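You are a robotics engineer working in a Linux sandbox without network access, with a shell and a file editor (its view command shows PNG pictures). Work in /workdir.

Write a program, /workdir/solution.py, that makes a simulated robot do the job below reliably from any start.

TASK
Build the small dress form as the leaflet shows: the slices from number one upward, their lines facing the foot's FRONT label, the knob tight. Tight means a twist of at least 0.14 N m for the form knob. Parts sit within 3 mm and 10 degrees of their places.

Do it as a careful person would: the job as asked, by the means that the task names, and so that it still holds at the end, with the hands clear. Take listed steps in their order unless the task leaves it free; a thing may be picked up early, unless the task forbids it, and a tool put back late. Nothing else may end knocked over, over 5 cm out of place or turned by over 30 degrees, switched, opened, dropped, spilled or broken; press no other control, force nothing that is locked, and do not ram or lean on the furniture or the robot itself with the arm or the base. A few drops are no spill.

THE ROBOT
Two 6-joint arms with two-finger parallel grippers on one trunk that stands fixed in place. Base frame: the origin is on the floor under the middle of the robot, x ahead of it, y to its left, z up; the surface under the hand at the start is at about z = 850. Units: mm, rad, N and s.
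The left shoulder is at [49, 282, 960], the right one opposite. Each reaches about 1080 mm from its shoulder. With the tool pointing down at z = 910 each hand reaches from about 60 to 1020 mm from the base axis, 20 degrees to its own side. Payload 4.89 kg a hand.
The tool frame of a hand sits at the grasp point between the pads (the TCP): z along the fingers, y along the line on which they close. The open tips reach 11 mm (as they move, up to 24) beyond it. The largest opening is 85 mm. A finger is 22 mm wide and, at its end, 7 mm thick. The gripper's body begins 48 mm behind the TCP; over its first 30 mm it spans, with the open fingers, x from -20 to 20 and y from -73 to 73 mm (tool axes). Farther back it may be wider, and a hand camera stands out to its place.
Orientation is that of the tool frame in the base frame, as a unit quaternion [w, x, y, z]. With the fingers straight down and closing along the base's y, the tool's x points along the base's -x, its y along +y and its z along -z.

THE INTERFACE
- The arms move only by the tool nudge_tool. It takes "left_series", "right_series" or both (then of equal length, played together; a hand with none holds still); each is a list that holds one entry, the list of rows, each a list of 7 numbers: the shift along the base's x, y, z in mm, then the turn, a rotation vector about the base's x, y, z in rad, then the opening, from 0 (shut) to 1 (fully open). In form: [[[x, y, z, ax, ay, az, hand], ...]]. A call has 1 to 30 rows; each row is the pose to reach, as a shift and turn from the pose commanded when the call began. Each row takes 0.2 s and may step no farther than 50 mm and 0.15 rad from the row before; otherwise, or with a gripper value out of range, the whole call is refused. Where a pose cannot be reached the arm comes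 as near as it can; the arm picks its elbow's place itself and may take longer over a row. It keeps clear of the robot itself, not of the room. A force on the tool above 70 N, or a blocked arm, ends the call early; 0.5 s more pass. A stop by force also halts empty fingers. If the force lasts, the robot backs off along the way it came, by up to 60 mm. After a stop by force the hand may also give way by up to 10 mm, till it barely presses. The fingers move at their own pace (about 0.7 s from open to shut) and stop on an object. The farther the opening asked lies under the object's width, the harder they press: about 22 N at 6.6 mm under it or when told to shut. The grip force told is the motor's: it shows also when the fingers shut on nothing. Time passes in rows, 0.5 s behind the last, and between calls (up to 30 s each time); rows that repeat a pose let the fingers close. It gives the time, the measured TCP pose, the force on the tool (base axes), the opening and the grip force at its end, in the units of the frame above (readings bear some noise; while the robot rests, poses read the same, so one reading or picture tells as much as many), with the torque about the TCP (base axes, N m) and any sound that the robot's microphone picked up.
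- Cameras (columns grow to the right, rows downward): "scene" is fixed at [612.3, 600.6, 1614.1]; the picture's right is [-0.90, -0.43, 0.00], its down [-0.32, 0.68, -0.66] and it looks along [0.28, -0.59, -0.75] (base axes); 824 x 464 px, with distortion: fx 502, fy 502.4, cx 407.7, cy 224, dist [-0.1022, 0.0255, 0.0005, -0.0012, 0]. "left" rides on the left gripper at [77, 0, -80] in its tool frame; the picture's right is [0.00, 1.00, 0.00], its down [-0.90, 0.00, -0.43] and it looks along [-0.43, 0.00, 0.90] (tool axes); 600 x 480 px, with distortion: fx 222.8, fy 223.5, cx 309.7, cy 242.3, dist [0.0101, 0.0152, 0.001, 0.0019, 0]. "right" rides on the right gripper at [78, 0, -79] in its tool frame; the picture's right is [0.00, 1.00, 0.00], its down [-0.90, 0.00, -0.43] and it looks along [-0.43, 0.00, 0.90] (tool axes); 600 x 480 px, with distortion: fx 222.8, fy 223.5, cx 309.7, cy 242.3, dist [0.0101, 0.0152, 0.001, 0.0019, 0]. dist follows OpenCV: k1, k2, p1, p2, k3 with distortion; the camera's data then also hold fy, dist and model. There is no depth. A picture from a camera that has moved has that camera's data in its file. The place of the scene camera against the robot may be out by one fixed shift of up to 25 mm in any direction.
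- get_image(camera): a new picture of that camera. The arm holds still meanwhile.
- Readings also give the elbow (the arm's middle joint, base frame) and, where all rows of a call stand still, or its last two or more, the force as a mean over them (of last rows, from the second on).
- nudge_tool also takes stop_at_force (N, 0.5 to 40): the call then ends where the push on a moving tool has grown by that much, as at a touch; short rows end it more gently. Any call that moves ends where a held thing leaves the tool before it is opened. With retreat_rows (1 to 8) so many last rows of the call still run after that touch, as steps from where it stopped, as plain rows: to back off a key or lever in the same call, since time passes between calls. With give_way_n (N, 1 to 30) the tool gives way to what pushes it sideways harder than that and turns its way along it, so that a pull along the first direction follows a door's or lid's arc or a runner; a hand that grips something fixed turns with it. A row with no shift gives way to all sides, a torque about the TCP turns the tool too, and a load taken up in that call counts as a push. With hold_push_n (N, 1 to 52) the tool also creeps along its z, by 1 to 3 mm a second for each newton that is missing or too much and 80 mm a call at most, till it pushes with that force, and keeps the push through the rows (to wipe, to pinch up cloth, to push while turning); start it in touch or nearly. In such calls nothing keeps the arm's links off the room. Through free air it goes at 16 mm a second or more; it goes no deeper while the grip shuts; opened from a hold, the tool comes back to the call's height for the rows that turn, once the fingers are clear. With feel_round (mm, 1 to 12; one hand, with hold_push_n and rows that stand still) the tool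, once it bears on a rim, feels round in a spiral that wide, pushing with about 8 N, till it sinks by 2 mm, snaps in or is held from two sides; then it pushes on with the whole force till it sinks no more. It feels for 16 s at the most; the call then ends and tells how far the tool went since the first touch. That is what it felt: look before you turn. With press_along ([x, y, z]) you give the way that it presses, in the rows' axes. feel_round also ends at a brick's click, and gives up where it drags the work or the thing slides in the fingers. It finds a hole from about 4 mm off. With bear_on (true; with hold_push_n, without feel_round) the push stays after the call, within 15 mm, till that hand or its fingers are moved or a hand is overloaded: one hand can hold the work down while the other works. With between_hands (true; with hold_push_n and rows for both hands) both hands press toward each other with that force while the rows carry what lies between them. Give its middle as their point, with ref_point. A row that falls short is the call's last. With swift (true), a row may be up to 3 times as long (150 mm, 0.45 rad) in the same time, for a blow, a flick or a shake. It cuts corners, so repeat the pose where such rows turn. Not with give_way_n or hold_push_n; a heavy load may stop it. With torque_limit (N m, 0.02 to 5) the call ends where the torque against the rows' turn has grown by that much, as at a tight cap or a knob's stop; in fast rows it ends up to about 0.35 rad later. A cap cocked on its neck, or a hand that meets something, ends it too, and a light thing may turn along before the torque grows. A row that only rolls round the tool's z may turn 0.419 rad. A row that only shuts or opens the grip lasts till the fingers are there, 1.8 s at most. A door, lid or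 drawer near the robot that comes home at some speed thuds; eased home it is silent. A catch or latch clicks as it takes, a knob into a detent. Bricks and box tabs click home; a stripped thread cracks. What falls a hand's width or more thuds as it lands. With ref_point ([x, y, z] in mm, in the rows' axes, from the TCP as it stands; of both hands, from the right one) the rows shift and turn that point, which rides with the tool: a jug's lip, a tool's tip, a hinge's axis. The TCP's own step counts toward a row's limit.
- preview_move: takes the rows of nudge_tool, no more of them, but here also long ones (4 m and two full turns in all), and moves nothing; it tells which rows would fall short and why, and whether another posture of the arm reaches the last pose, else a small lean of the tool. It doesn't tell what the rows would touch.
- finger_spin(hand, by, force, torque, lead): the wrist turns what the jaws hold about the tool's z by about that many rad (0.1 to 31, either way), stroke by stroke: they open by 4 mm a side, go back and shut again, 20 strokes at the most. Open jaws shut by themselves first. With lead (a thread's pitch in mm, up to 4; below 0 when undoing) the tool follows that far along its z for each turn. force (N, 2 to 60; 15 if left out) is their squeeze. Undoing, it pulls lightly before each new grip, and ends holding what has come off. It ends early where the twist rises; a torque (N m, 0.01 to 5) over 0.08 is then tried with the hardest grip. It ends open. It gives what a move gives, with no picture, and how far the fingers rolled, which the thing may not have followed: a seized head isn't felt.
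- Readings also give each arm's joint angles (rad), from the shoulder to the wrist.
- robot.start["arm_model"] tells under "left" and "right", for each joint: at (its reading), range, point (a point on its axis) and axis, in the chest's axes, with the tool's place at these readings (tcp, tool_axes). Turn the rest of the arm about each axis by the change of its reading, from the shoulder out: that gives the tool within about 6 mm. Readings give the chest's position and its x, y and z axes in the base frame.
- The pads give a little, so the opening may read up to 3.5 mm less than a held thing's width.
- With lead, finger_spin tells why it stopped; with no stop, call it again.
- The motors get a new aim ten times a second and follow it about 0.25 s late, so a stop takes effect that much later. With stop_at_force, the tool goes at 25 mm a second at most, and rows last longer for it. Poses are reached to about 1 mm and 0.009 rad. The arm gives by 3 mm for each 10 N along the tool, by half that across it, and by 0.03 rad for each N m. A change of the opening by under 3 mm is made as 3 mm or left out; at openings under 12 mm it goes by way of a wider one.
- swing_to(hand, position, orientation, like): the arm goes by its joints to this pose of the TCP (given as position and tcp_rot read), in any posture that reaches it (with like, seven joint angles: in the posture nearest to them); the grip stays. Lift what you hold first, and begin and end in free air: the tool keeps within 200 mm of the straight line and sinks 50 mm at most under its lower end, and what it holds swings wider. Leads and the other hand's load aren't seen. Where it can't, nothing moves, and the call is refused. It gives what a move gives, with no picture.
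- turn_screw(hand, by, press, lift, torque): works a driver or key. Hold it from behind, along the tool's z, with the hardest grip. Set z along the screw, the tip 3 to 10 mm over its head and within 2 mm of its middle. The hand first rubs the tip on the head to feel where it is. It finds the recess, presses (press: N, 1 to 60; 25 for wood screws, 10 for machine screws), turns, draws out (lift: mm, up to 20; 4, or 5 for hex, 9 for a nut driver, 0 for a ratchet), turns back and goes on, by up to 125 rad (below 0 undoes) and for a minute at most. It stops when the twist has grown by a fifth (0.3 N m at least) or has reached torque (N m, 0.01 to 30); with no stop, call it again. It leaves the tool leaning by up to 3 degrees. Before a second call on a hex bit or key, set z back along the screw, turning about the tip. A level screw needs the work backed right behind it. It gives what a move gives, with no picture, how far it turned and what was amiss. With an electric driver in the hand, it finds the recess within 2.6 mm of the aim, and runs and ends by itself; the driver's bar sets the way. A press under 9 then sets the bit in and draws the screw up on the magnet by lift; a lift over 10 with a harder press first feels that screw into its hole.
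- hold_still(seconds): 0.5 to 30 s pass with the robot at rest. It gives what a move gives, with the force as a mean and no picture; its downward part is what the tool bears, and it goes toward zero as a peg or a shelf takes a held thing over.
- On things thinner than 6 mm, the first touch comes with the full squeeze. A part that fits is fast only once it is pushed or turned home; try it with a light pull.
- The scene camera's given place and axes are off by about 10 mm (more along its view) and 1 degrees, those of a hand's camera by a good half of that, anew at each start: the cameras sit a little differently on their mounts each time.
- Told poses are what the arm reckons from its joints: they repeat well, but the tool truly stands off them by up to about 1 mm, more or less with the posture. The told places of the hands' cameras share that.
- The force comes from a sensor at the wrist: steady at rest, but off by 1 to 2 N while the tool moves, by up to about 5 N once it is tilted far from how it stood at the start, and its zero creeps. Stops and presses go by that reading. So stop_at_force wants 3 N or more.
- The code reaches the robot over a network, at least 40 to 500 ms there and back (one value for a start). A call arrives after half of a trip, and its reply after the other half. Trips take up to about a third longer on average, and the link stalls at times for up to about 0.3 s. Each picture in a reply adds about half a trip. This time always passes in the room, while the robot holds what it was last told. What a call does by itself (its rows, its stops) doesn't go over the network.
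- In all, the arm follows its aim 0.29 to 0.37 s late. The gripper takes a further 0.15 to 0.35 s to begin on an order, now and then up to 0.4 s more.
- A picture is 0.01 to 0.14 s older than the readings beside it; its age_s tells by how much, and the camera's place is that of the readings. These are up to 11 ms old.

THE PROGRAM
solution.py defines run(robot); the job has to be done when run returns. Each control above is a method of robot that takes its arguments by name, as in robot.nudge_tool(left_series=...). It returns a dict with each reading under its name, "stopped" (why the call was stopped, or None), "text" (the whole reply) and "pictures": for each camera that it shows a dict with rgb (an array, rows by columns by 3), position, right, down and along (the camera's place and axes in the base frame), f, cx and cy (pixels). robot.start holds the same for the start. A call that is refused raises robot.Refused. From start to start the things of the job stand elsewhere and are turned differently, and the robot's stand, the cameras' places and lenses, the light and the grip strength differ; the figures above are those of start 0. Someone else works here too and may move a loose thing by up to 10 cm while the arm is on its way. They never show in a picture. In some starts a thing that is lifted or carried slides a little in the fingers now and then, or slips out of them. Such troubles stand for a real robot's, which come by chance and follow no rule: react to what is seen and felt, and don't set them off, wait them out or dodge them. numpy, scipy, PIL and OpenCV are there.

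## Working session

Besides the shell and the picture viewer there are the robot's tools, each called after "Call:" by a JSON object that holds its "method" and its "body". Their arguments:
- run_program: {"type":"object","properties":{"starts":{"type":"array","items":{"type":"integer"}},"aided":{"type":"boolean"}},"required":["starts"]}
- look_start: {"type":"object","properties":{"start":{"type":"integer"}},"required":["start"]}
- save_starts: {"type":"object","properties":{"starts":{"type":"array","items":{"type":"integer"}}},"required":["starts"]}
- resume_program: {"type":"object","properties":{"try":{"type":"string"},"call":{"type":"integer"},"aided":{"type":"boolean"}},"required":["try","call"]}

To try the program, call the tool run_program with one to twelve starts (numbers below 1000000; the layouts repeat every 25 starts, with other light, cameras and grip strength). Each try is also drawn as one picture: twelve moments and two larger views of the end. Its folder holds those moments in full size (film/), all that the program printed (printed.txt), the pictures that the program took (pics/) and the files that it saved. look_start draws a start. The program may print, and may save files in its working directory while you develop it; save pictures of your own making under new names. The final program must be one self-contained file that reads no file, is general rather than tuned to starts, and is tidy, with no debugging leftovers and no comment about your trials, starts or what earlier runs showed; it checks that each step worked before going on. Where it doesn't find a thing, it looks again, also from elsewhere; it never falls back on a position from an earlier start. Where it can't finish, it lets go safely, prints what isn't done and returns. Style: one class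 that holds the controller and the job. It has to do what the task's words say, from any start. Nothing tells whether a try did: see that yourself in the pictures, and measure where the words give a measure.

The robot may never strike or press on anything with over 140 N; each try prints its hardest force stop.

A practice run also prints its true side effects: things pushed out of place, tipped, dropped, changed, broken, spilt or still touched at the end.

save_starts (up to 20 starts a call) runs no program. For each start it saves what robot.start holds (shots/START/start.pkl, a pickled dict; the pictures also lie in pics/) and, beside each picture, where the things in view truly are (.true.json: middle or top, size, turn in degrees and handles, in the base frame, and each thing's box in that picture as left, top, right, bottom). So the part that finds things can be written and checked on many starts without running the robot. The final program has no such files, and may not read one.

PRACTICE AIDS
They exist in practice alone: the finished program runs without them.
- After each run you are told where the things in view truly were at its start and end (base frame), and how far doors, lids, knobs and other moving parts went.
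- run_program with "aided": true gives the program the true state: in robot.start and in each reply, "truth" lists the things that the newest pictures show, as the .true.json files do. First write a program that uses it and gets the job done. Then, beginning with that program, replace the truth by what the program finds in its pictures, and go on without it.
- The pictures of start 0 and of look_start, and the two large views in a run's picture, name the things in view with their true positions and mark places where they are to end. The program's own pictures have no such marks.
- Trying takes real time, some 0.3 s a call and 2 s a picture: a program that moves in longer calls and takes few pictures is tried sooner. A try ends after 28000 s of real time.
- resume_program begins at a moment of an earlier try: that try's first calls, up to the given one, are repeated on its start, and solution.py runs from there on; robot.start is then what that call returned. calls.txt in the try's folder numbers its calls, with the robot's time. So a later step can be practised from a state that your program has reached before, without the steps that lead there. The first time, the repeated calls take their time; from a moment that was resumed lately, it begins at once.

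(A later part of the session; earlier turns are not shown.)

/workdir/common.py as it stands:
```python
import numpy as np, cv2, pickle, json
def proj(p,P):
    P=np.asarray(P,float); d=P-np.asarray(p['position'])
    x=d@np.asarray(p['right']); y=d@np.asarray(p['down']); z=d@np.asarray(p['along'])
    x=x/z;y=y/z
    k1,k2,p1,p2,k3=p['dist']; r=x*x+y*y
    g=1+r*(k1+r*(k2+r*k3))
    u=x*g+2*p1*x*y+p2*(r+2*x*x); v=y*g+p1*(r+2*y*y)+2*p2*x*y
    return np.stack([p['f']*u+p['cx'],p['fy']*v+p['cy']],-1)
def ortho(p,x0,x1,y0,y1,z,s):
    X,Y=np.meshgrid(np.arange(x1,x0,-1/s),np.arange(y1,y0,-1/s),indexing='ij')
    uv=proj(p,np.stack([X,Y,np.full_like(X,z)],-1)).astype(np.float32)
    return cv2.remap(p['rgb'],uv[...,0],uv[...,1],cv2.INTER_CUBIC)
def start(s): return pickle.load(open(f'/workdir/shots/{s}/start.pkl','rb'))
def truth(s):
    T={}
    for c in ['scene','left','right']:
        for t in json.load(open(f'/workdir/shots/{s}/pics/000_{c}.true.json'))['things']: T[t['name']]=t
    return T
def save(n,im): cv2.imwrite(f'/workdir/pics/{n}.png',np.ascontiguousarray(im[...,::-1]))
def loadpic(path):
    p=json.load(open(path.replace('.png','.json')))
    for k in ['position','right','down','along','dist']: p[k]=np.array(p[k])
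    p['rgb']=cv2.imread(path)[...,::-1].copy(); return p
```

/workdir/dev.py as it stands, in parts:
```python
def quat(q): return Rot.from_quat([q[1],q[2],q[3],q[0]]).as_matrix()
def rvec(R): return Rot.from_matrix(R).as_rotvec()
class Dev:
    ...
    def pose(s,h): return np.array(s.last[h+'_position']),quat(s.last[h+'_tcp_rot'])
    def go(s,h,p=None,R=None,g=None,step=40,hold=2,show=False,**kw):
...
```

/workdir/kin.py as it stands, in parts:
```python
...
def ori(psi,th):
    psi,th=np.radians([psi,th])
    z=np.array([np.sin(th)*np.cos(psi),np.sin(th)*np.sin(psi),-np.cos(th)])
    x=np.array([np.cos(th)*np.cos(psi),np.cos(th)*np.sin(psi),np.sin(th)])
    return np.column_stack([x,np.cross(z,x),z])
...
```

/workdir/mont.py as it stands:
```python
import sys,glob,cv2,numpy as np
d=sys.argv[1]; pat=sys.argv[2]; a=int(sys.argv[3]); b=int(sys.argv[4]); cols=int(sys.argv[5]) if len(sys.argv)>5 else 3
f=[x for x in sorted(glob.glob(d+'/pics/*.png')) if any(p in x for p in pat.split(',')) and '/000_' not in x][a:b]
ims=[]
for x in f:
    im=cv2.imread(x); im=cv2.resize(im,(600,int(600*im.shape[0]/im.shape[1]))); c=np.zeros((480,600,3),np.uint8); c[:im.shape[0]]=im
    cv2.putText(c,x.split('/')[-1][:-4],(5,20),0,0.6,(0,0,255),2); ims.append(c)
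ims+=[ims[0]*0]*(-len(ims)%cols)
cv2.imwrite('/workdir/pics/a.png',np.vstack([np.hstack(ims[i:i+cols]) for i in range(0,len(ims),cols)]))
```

View /workdir/pics/a.png

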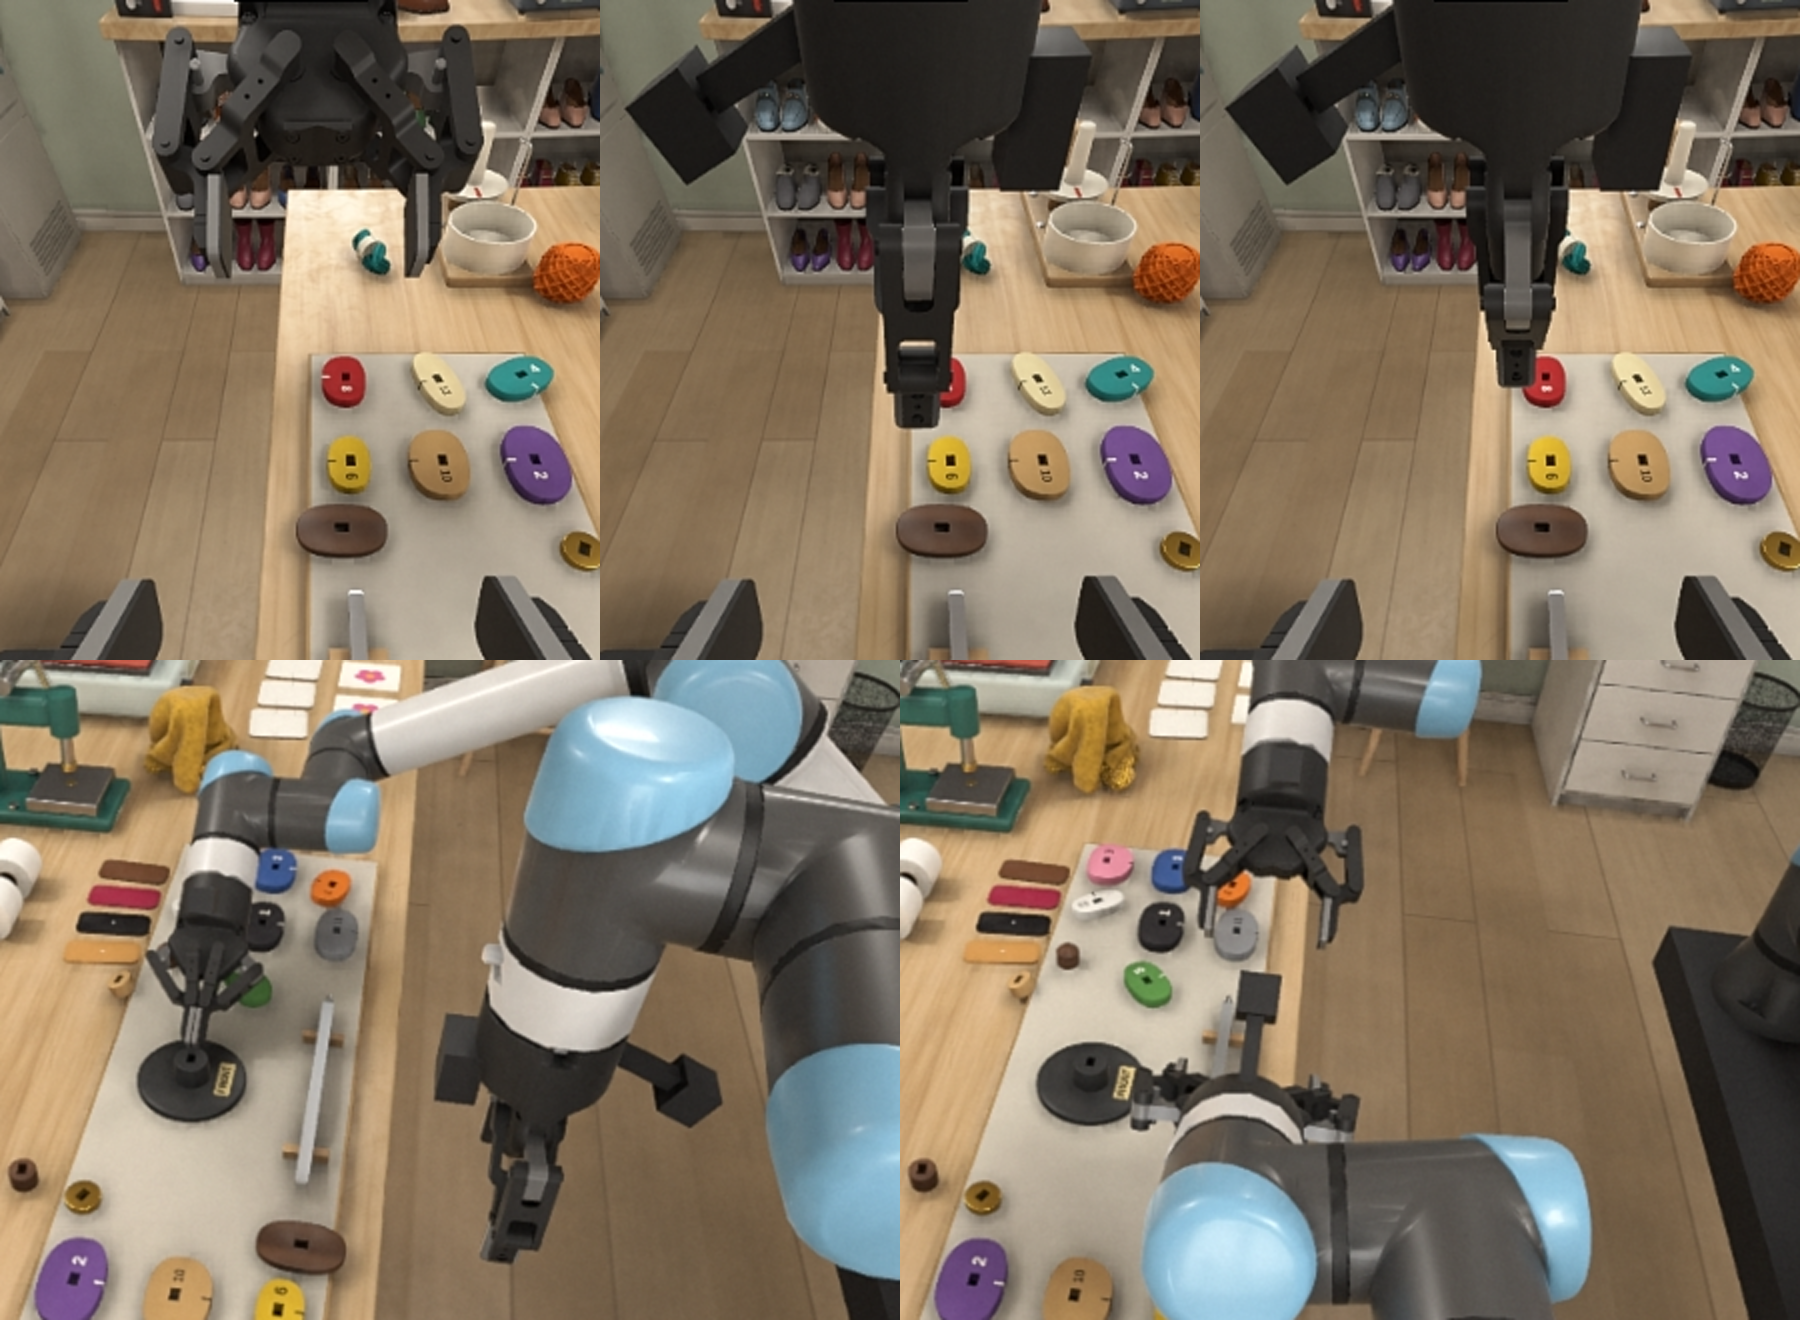

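```bash
cd /workdir; python3 -c "
from common import *; from kin import *
def view(p,o,R,yy,s=4):
    Z,X=np.meshgrid(np.arange(-150,40,1/s),np.arange(110,-80,-1/s),indexing='ij')
    P=np.array(o)+np.stack([X,np.full_like(X,yy),Z],-1)@R.T
    uv=proj(p,P).astype(np.float32); im=cv2.remap(p['rgb'],uv[...,0],uv[...,1],cv2.INTER_CUBIC)
    im=(255*(im/255.)**0.55).astype(np.uint8)
    for x in range(-80,111,20):
        cv2.line(im,(int((110-x)*s),0),(int((110-x)*s),2000),(0,255,0),1); cv2.putText(im,str(x),(int((110-x)*s)+2,750),0,0.4,(255,0,0))
    for z in range(-140,41,20):
        cv2.line(im,(0,int((z+150)*s)),(2000,int((z+150)*s)),(0,255,0),1); cv2.putText(im,str(z),(2,int((z+150)*s)-2),0,0.4,(255,0,0))
    return im
p=loadpic('runs/005_start1/pics/053_right.png')
a=view(p,[699.4,120,1050],ori(180,0),-12)
q=loadpic('runs/005_start1/pics/045_scene.png'); b=cv2.resize((255*(q['rgb'][40:230,490:680]/255.)**0.55).astype(np.uint8),None,fx=4,fy=4,interpolation=cv2.INTER_CUBIC)
save('a',np.hstack([a,b]))
"
```

```text
(no output)
```

View /workdir/pics/a.png

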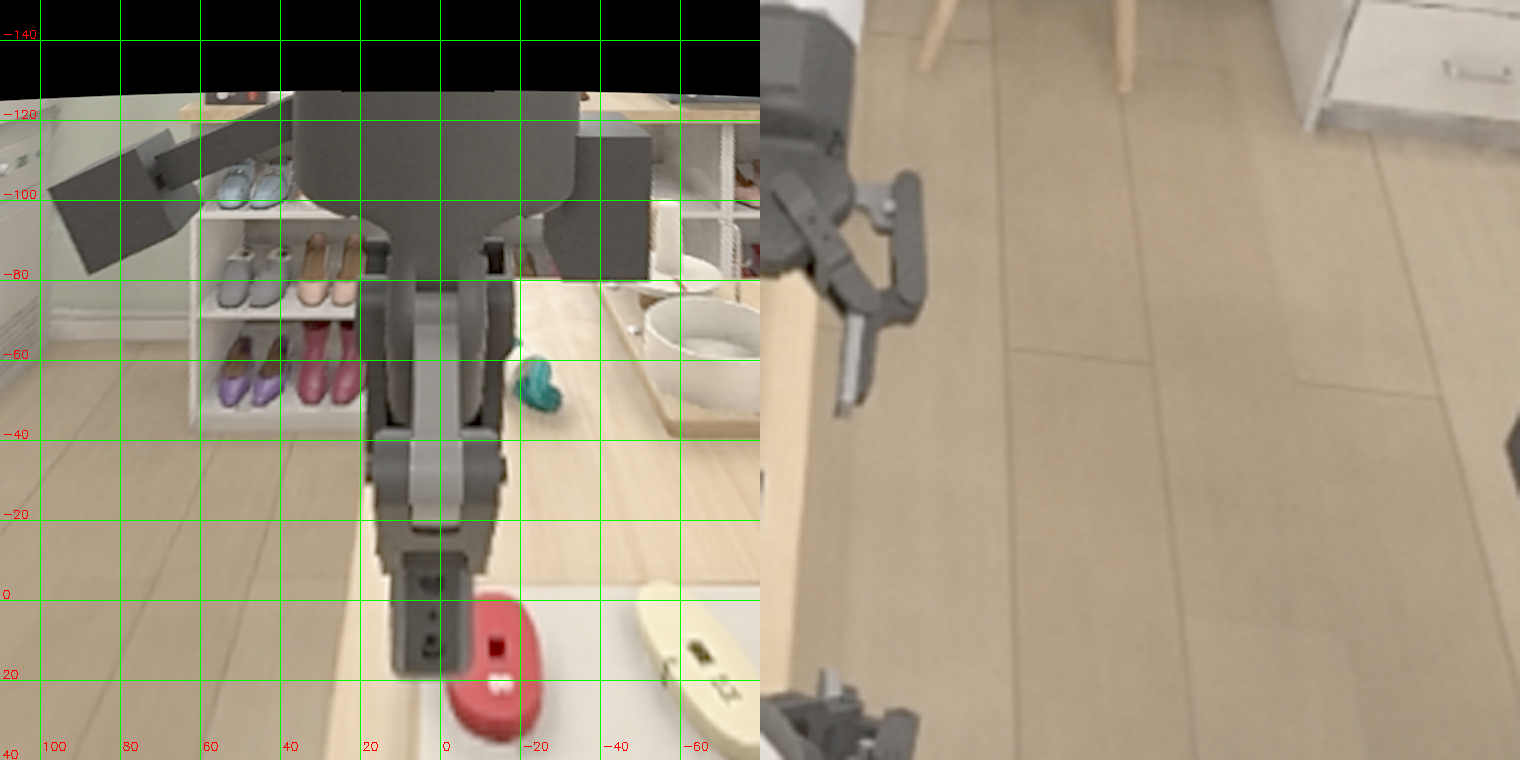

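```bash
cd /workdir; python3 -c "
from common import *
def z(n,x,y,w,run='005_start1',g=0.7):
    im=loadpic(f'runs/{run}/pics/{n}.png')['rgb'][y-w:y+w,x-w:x+w]
    return cv2.resize((255*(im/255.)**g).astype(np.uint8),(450,450),interpolation=cv2.INTER_CUBIC)
a=[z('012_right',315,173,30),z('014_right',315,250,30),z('016_right',310,175,25),z('019_right',310,248,25),
z('003_right',291,210,40),z('008_right',284,280,45),z('022_right',202,240,35),z('025_right',165,187,48),
z('025_right',289,232,32),z('016_right',350,385,35),z('012_right',280,292,50),z('025_right',140,128,100,'004_start1') if 0 else z('023_right',135,125,100,'004_start1')]
save('a',np.vstack([np.hstack(a[i:i+4]) for i in (0,4,8)]))
"
```

```text
(no output)
```

View /workdir/pics/a.png

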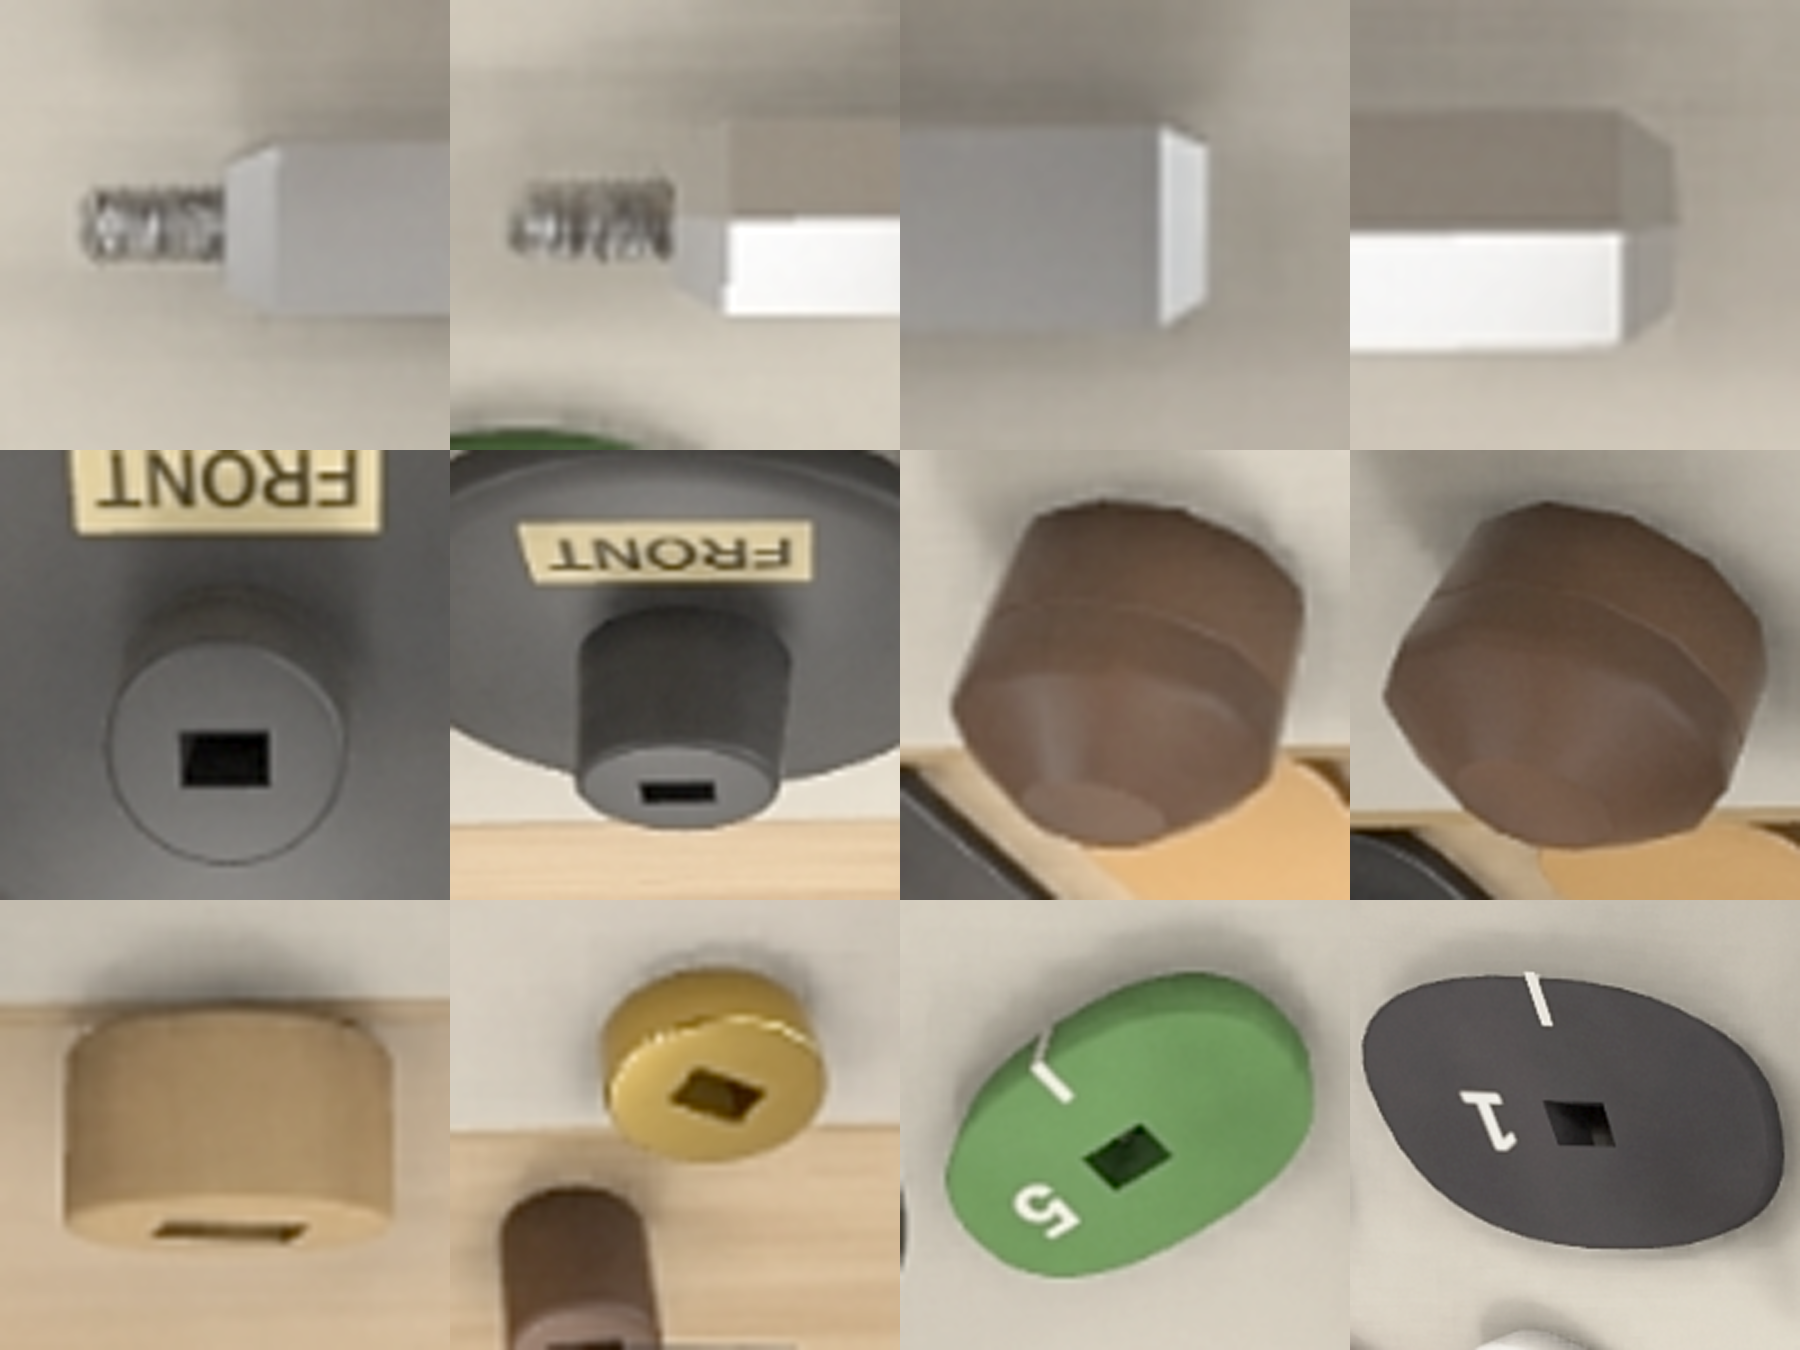

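```bash
cd /workdir; cat > g1.py <<'E'
import pickle
def run(robot):
    d=Dev(robot)
    T={t['name']:t for t in robot.start['truth']['things']} if isinstance(robot.start['truth'],dict) else {t['name']:t for t in robot.start['truth']}
    c=T['form pole']['centre']; F=np.array([c[0]+128,c[1],0.])
    recs=[]
    def view(h,cam,psi,th):
        R=ori(psi,th); p=np.array(cam)-R@[77,0,-80]
        d.go(h,p,R); pic=robot.get_image(camera=h)['pictures'][h]
        recs.append(dict(h=h,pic=pic,p=d.pose(h)[0],R=d.pose(h)[1],q=d.last[h+'_joint angles']))
    d.go('right',[450,-400,1150]); 
    for h,s in (('left',1),('right',-1)):
        view(h,[700,s*200,1200],180,-12)
        view(h,F+[-90,s*200,1110],180,-15)
        view(h,F+[-50,s*400,1080],-s*90,55)
        view(h,F+[-40,s*260,1040],-s*90,25)
        view(h,F+[-20,s*120,1060],-s*90,55)
        view(h,F+[20,s*230,1040],-s*60,40)
        view(h,F+[-60,s*260,1060],-s*130,0)
        view(h,F+[-110,s*280,1040],180,0)
        view(h,F+[-60,s*220,1070],s*110,0)
        d.go(h,[450,s*400,1150],ori(180,0))
    pickle.dump(dict(recs=recs,T=T),open('recs.pkl','wb'))
E
cat kin.py dev.py g1.py > solution.py
python3 -c "
from common import *
for s in range(25):
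    o=[]
    for c in ['left','right']:
        im=start(s)['pictures'][c]['rgb'].astype(np.float32); g=im.mean(2)
        n=np.median(np.abs(g-cv2.GaussianBlur(g,(0,0),2))[20:120])
        e=np.percentile(np.abs(cv2.Sobel(g,-1,1,0)),99.7)/np.percentile(np.abs(cv2.Sobel(cv2.GaussianBlur(g,(0,0),2),-1,1,0)),99.7)
        o.append('%s noise %.2f sharp %.2f mean %s'%(c,n,e,np.percentile(im[200:330].reshape(-1,3),80,axis=0).astype(int)))
    print(s,*o)
"
```

```text
0 left noise 1.26 sharp 2.46 mean [214 183 139] right noise 1.08 sharp 1.76 mean [218 188 163]
1 left noise 1.60 sharp 2.10 mean [225 193 158] right noise 0.73 sharp 2.38 mean [199 168 131]
2 left noise 1.52 sharp 2.58 mean [235 214 180] right noise 1.40 sharp 2.24 mean [245 216 173]
3 left noise 1.20 sharp 2.21 mean [254 241 221] right noise 0.87 sharp 2.08 mean [232 219 195]
4 left noise 1.71 sharp 2.30 mean [255 253 231] right noise 1.71 sharp 2.03 mean [225 213 198]
5 left noise 0.67 sharp 1.94 mean [198 173 139] right noise 1.69 sharp 2.14 mean [222 184 147]
6 left noise 1.72 sharp 2.18 mean [211 200 182] right noise 0.93 sharp 2.54 mean [197 169 136]
7 left noise 1.53 sharp 2.05 mean [242 226 190] right noise 1.14 sharp 1.96 mean [229 212 204]
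8 left noise 1.38 sharp 2.32 mean [249 227 184] right noise 1.50 sharp 1.80 mean [215 200 179]
9 left noise 1.24 sharp 2.01 mean [246 219 182] right noise 1.65 sharp 2.22 mean [221 204 177]
10 left noise 1.77 sharp 2.25 mean [241 208 161] right noise 0.81 sharp 2.42 mean [237 200 170]
11 left noise 1.77 sharp 2.07 mean [232 209 174] right noise 0.72 sharp 2.11 mean [232 209 182]
12 left noise 1.46 sharp 2.11 mean [247 219 185] right noise 0.67 sharp 1.78 mean [133 112  88]
13 left noise 1.37 sharp 1.82 mean [236 203 157] right noise 1.00 sharp 2.11 mean [192 166 129]
14 left noise 1.21 sharp 1.98 mean [235 213 164] right noise 1.28 sharp 2.37 mean [255 240 183]
15 left noise 1.29 sharp 2.29 mean [236 211 173] right noise 1.52 sharp 1.96 mean [203 180 144]
16 left noise 0.68 sharp 2.28 mean [234 212 176] right noise 0.90 sharp 2.57 mean [201 184 156]
17 left noise 1.38 sharp 2.71 mean [252 229 195] right noise 1.51 sharp 1.71 mean [253 231 202]
18 left noise 0.72 sharp 2.04 mean [218 189 153] right noise 0.68 sharp 2.20 mean [208 182 149]
19 left noise 0.71 sharp 2.62 mean [188 165 133] right noise 0.97 sharp 2.34 mean [183 158 130]
20 left noise 0.74 sharp 1.89 mean [227 201 170] right noise 1.48 sharp 2.11 mean [226 201 176]
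21 left noise 1.25 sharp 2.08 mean [199 174 150] right noise 1.32 sharp 2.37 mean [216 198 182]
22 left noise 1.27 sharp 1.75 mean [254 243 205] right noise 1.39 sharp 2.15 mean [253 228 186]
23 left noise 0.86 sharp 2.57 mean [255 247 210] right noise 1.76 sharp 2.17 mean [255 253 227]
24 left noise 1.65 sharp 2.28 mean [255 255 242] right noise 0.72 sharp 1.87 mean [254 246 225]
```

Call:
{"method": "run_program", "body": {"starts": [1], "aided": true}}

```text
start 1: the program ran to its end; ended at 59 s after 39 calls; force stops 0; side effects: none; picture: runs/006_start1/film.png
truly, at the start (base frame, mm): form pole middle [729.0, -86.0, 875.0], turned 0.0 degrees; form stem middle [989.0, 68.0, 860.0], turned -81.0 degrees; hem plate middle [721.0, 107.0, 864.0], turned -1.0 degrees; black cork slice middle [821.0, -338.0, 865.0], turned -90.0 degrees; purple cork slice middle [911.0, 178.0, 865.0], turned -90.0 degrees; blue cork slice middle [822.0, -454.0, 865.0], turned -90.0 degrees; teal cork slice middle [926.0, 296.0, 865.0], turned 28.0 degrees; green cork slice middle [821.0, -233.0, 865.0], turned -54.0 degrees; yellow cork slice middle [730.0, 178.0, 865.0], turned -90.0 degrees; orange cork slice middle [748.0, -429.0, 865.0], turned 75.0 degrees; red cork slice middle [730.0, 294.0, 865.0], turned -90.0 degrees; pink cork slice middle [903.0, -454.0, 865.0], turned -90.0 degrees; beige cork slice middle [817.0, 178.0, 865.0], turned -90.0 degrees; grey cork slice middle [732.0, -338.0, 865.0], turned -90.0 degrees; cream cork slice middle [834.0, 290.0, 865.0], turned -74.0 degrees; white cork slice middle [903.0, -368.0, 865.0], turned 35.0 degrees
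truly, at the end (base frame, mm): form pole middle [729.0, -86.0, 875.0], turned 0.0 degrees; form stem middle [989.0, 68.0, 860.0], turned -81.0 degrees; hem plate middle [721.0, 107.0, 864.0], turned -1.0 degrees; black cork slice middle [821.0, -338.0, 865.0], turned -90.0 degrees; purple cork slice middle [911.0, 178.0, 865.0], turned -90.0 degrees; blue cork slice middle [822.0, -454.0, 865.0], turned -90.0 degrees; teal cork slice middle [926.0, 296.0, 865.0], turned 28.0 degrees; green cork slice middle [821.0, -233.0, 865.0], turned -54.0 degrees; yellow cork slice middle [730.0, 178.0, 865.0], turned -90.0 degrees; orange cork slice middle [748.0, -429.0, 865.0], turned 75.0 degrees; red cork slice middle [730.0, 294.0, 865.0], turned -90.0 degrees; pink cork slice middle [903.0, -454.0, 865.0], turned -90.0 degrees; beige cork slice middle [817.0, 178.0, 865.0], turned -90.0 degrees; grey cork slice middle [732.0, -338.0, 865.0], turned -90.0 degrees; cream cork slice middle [834.0, 290.0, 865.0], turned -74.0 degrees; white cork slice middle [903.0, -368.0, 865.0], turned 35.0 degrees
[-0.02, -0.02, -0.01] w 85.0 0.0 None 
4.2 left [792.4, 200.0, 1137.7] [0.105, -0.001, 0.995, -0.001] F [0.35, -0.38, 0.21] T [0.1, -0.06, 0.03] w 85.0 0.0 None 
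6.3 left [861.6, 114.1, 1052.9] [0.13, -0.001, 0.992, 0.0] F [0.17, -0.29, -0.06] T [-0.05, -0.03, 0.0] w 85.0 0.1 None 
10.4 left [807.0, 292.7, 971.4] [-0.326, -0.624, 0.63, -0.327] F [0.75, -1.28, 1.28] T [0.22, 0.05, -0.08] w 85.0 0.0 None 
12.5 left [817.4, 210.1, 934.9] [0.154, 0.692, -0.689, 0.152] F [0.06, 0.36, 0.21] T [-0.09, 0.0, 0.0] w 85.0 0.0 None 
14.8 left [836.2, 12.7, 950.8] [0.324, 0.628, -0.627, 0.328] F [0.88, -1.54, 2.0] T [0.25, 0.07, -0.1] w 85.0 0.0 None 
17.1 left [873.4, 150.5, 929.4] [0.172, 0.813, -0.47, 0.297] F [0.55, -0.35, 1.03] T [0.23, 0.11, 0.0] w 85.0 0.1 None 
20.4 left [847.0, 232.7, 979.9] [-0.002, -0.423, 0.906, 0.001] F [-0.15, 0.26, -0.21] T [0.02, -0.01, -0.01] w 85.0 0.0 None 
23.1 left [824.1, 194.2, 959.8] [0.002, 0.0, 1.0, -0.001] F [-0.13, 0.65, 0.0] T [-0.1, -0.02, 0.02] w 85.0 0.0 None 
26.2 left [823.0, 61.4, 990.1] [0.001, 0.573, 0.82, 0.0] F [-0.81, 0.24, 0.1] T [-0.08, -0.09, 0.0] w 85.0 0.1 None 
30.3 left [449.7, 399.5, 1149.8] [0.002, 0.0, 1.0, 0.0] F [-0.75, 0.4, 0.02] T [0.02, 0.02, 0.01] w 85.0 0.0 None 
33.5 right [791.1, -200.1, 1137.1] [0.103, 0.002, 0.995, 0.002] F [0.2, -0.68, 0.56] T [0.09, -0.1, 0.0] w 85.0 0.1 None 
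35.6 right [862.6, -286.4, 1053.2] [0.132, -0.002, 0.991, -0.001] F [0.2, -0.86, 0.54] T [0.02, 0.0, -0.02] w 85.0 0.0 None 
39.7 right [806.9, -464.2, 971.1] [-0.325, 0.626, 0.629, 0.327] F [-1.9, 1.04, 1.31] T [-0.23, -0.16, -0.29] w 85.0 0.1 None 
41.9 right [817.5, -381.7, 934.7] [-0.155, 0.692, 0.689, 0.153] F [-1.07, -0.47, 0.89] T [-0.07, -0.24, -0.13] w 85.0 0.1 None 
44.2 right [836.4, -185.2, 951.2] [-0.327, 0.627, 0.628, 0.326] F [-1.68, 1.33, 1.64] T [-0.17, -0.2, -0.3] w 85.0 0.1 None 
46.5 right [873.0, -322.7, 929.4] [-0.169, 0.814, 0.47, 0.296] F [-1.24, -1.36, 0.9] T [-0.02, -0.08, -0.1] w 85.0 0.1 None 
49.8 right [846.7, -404.6, 979.7] [-0.001, 0.423, 0.906, -0.001] F [-0.57, -0.13, -0.35] T [0.01, -0.12, -0.01] w 85.0 0.0 None 
52.5 right [823.9, -366.1, 959.8] [-0.002, 0.001, 1.0, 0.003] F [-0.65, -0.14, 0.27] T [0.05, -0.08, 0.0] w 85.0 0.1 None 
55.6 right [824.2, -233.2, 990.4] [0.002, -0.574, 0.819, 0.002] F [-0.53, -0.54, -0.31] T [0.1, -0.08, -0.01] w 85.0 0.1 None 
59.1 right [449.1, -400.1, 1149.4] [0.001, -0.003, 1.0, -0.002] F [-1.23, -0.68, 0.54] T [0.09, -0.07, -0.02] w 85.0 0.1 None
```

```bash
cd /workdir; ls . runs/006_start1; python3 mont.py runs/006_start1 right 0 9
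```

```text
.:
common.py
dev.py
g1.py
kin.py
mont.py
pics
runs
shots
solution.py
start0
tab.py

runs/006_start1:
calls.txt
film
film.png
pics
printed.txt
recs.pkl
solution.py
```

View /workdir/pics/a.png

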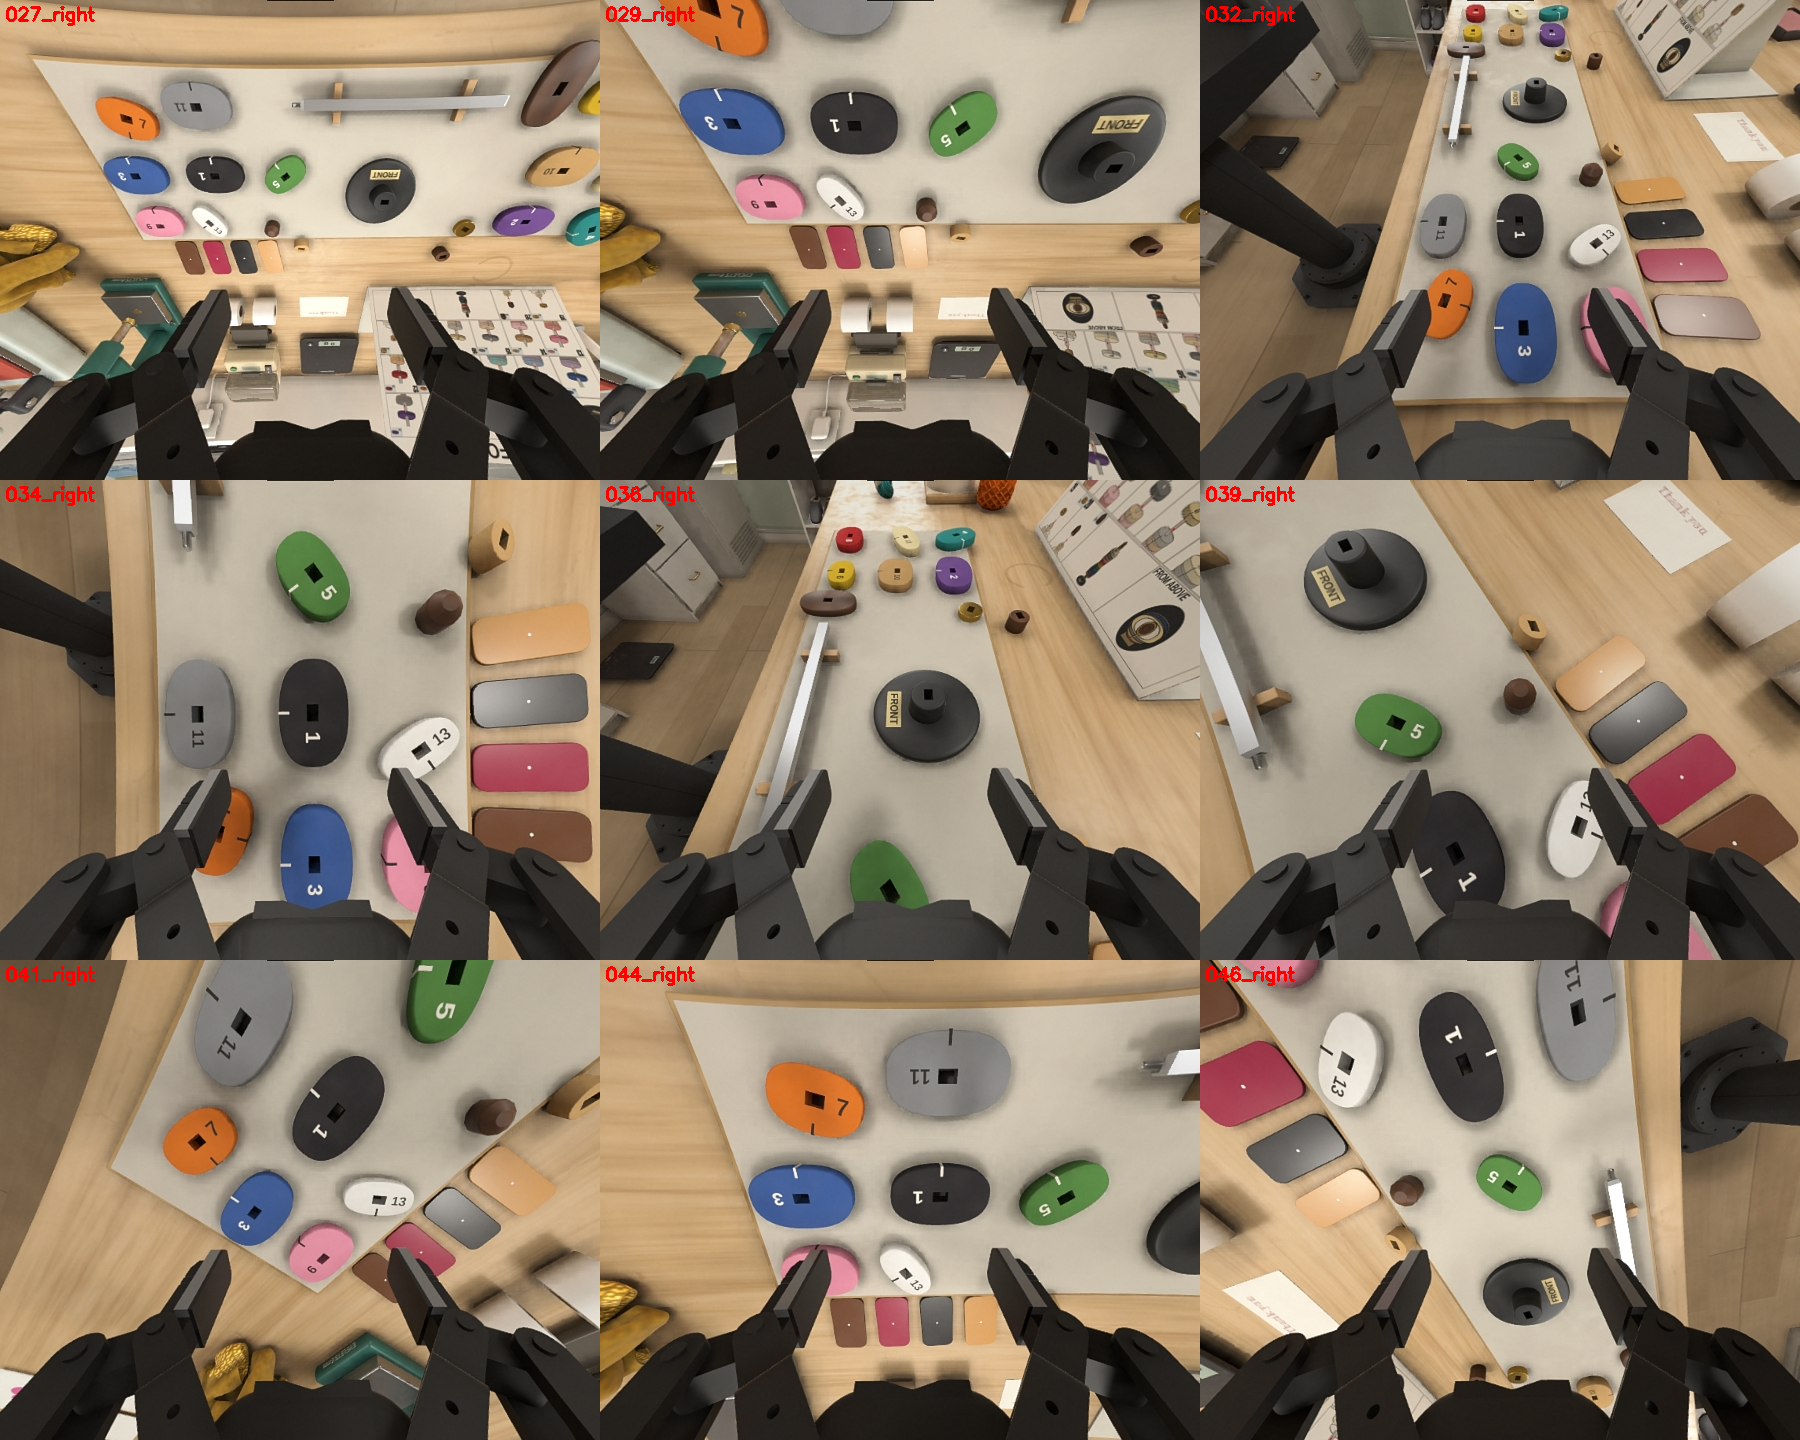

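```bash
cd /workdir; sed -i 's/^def quat/LOG=open("log.txt","w")\nimport builtins\ndef print(*a,**k): builtins.print(*a,**k,file=LOG,flush=True)\ndef quat/' dev.py; cat kin.py dev.py g1.py > solution.py
```

```text
(no output)
```

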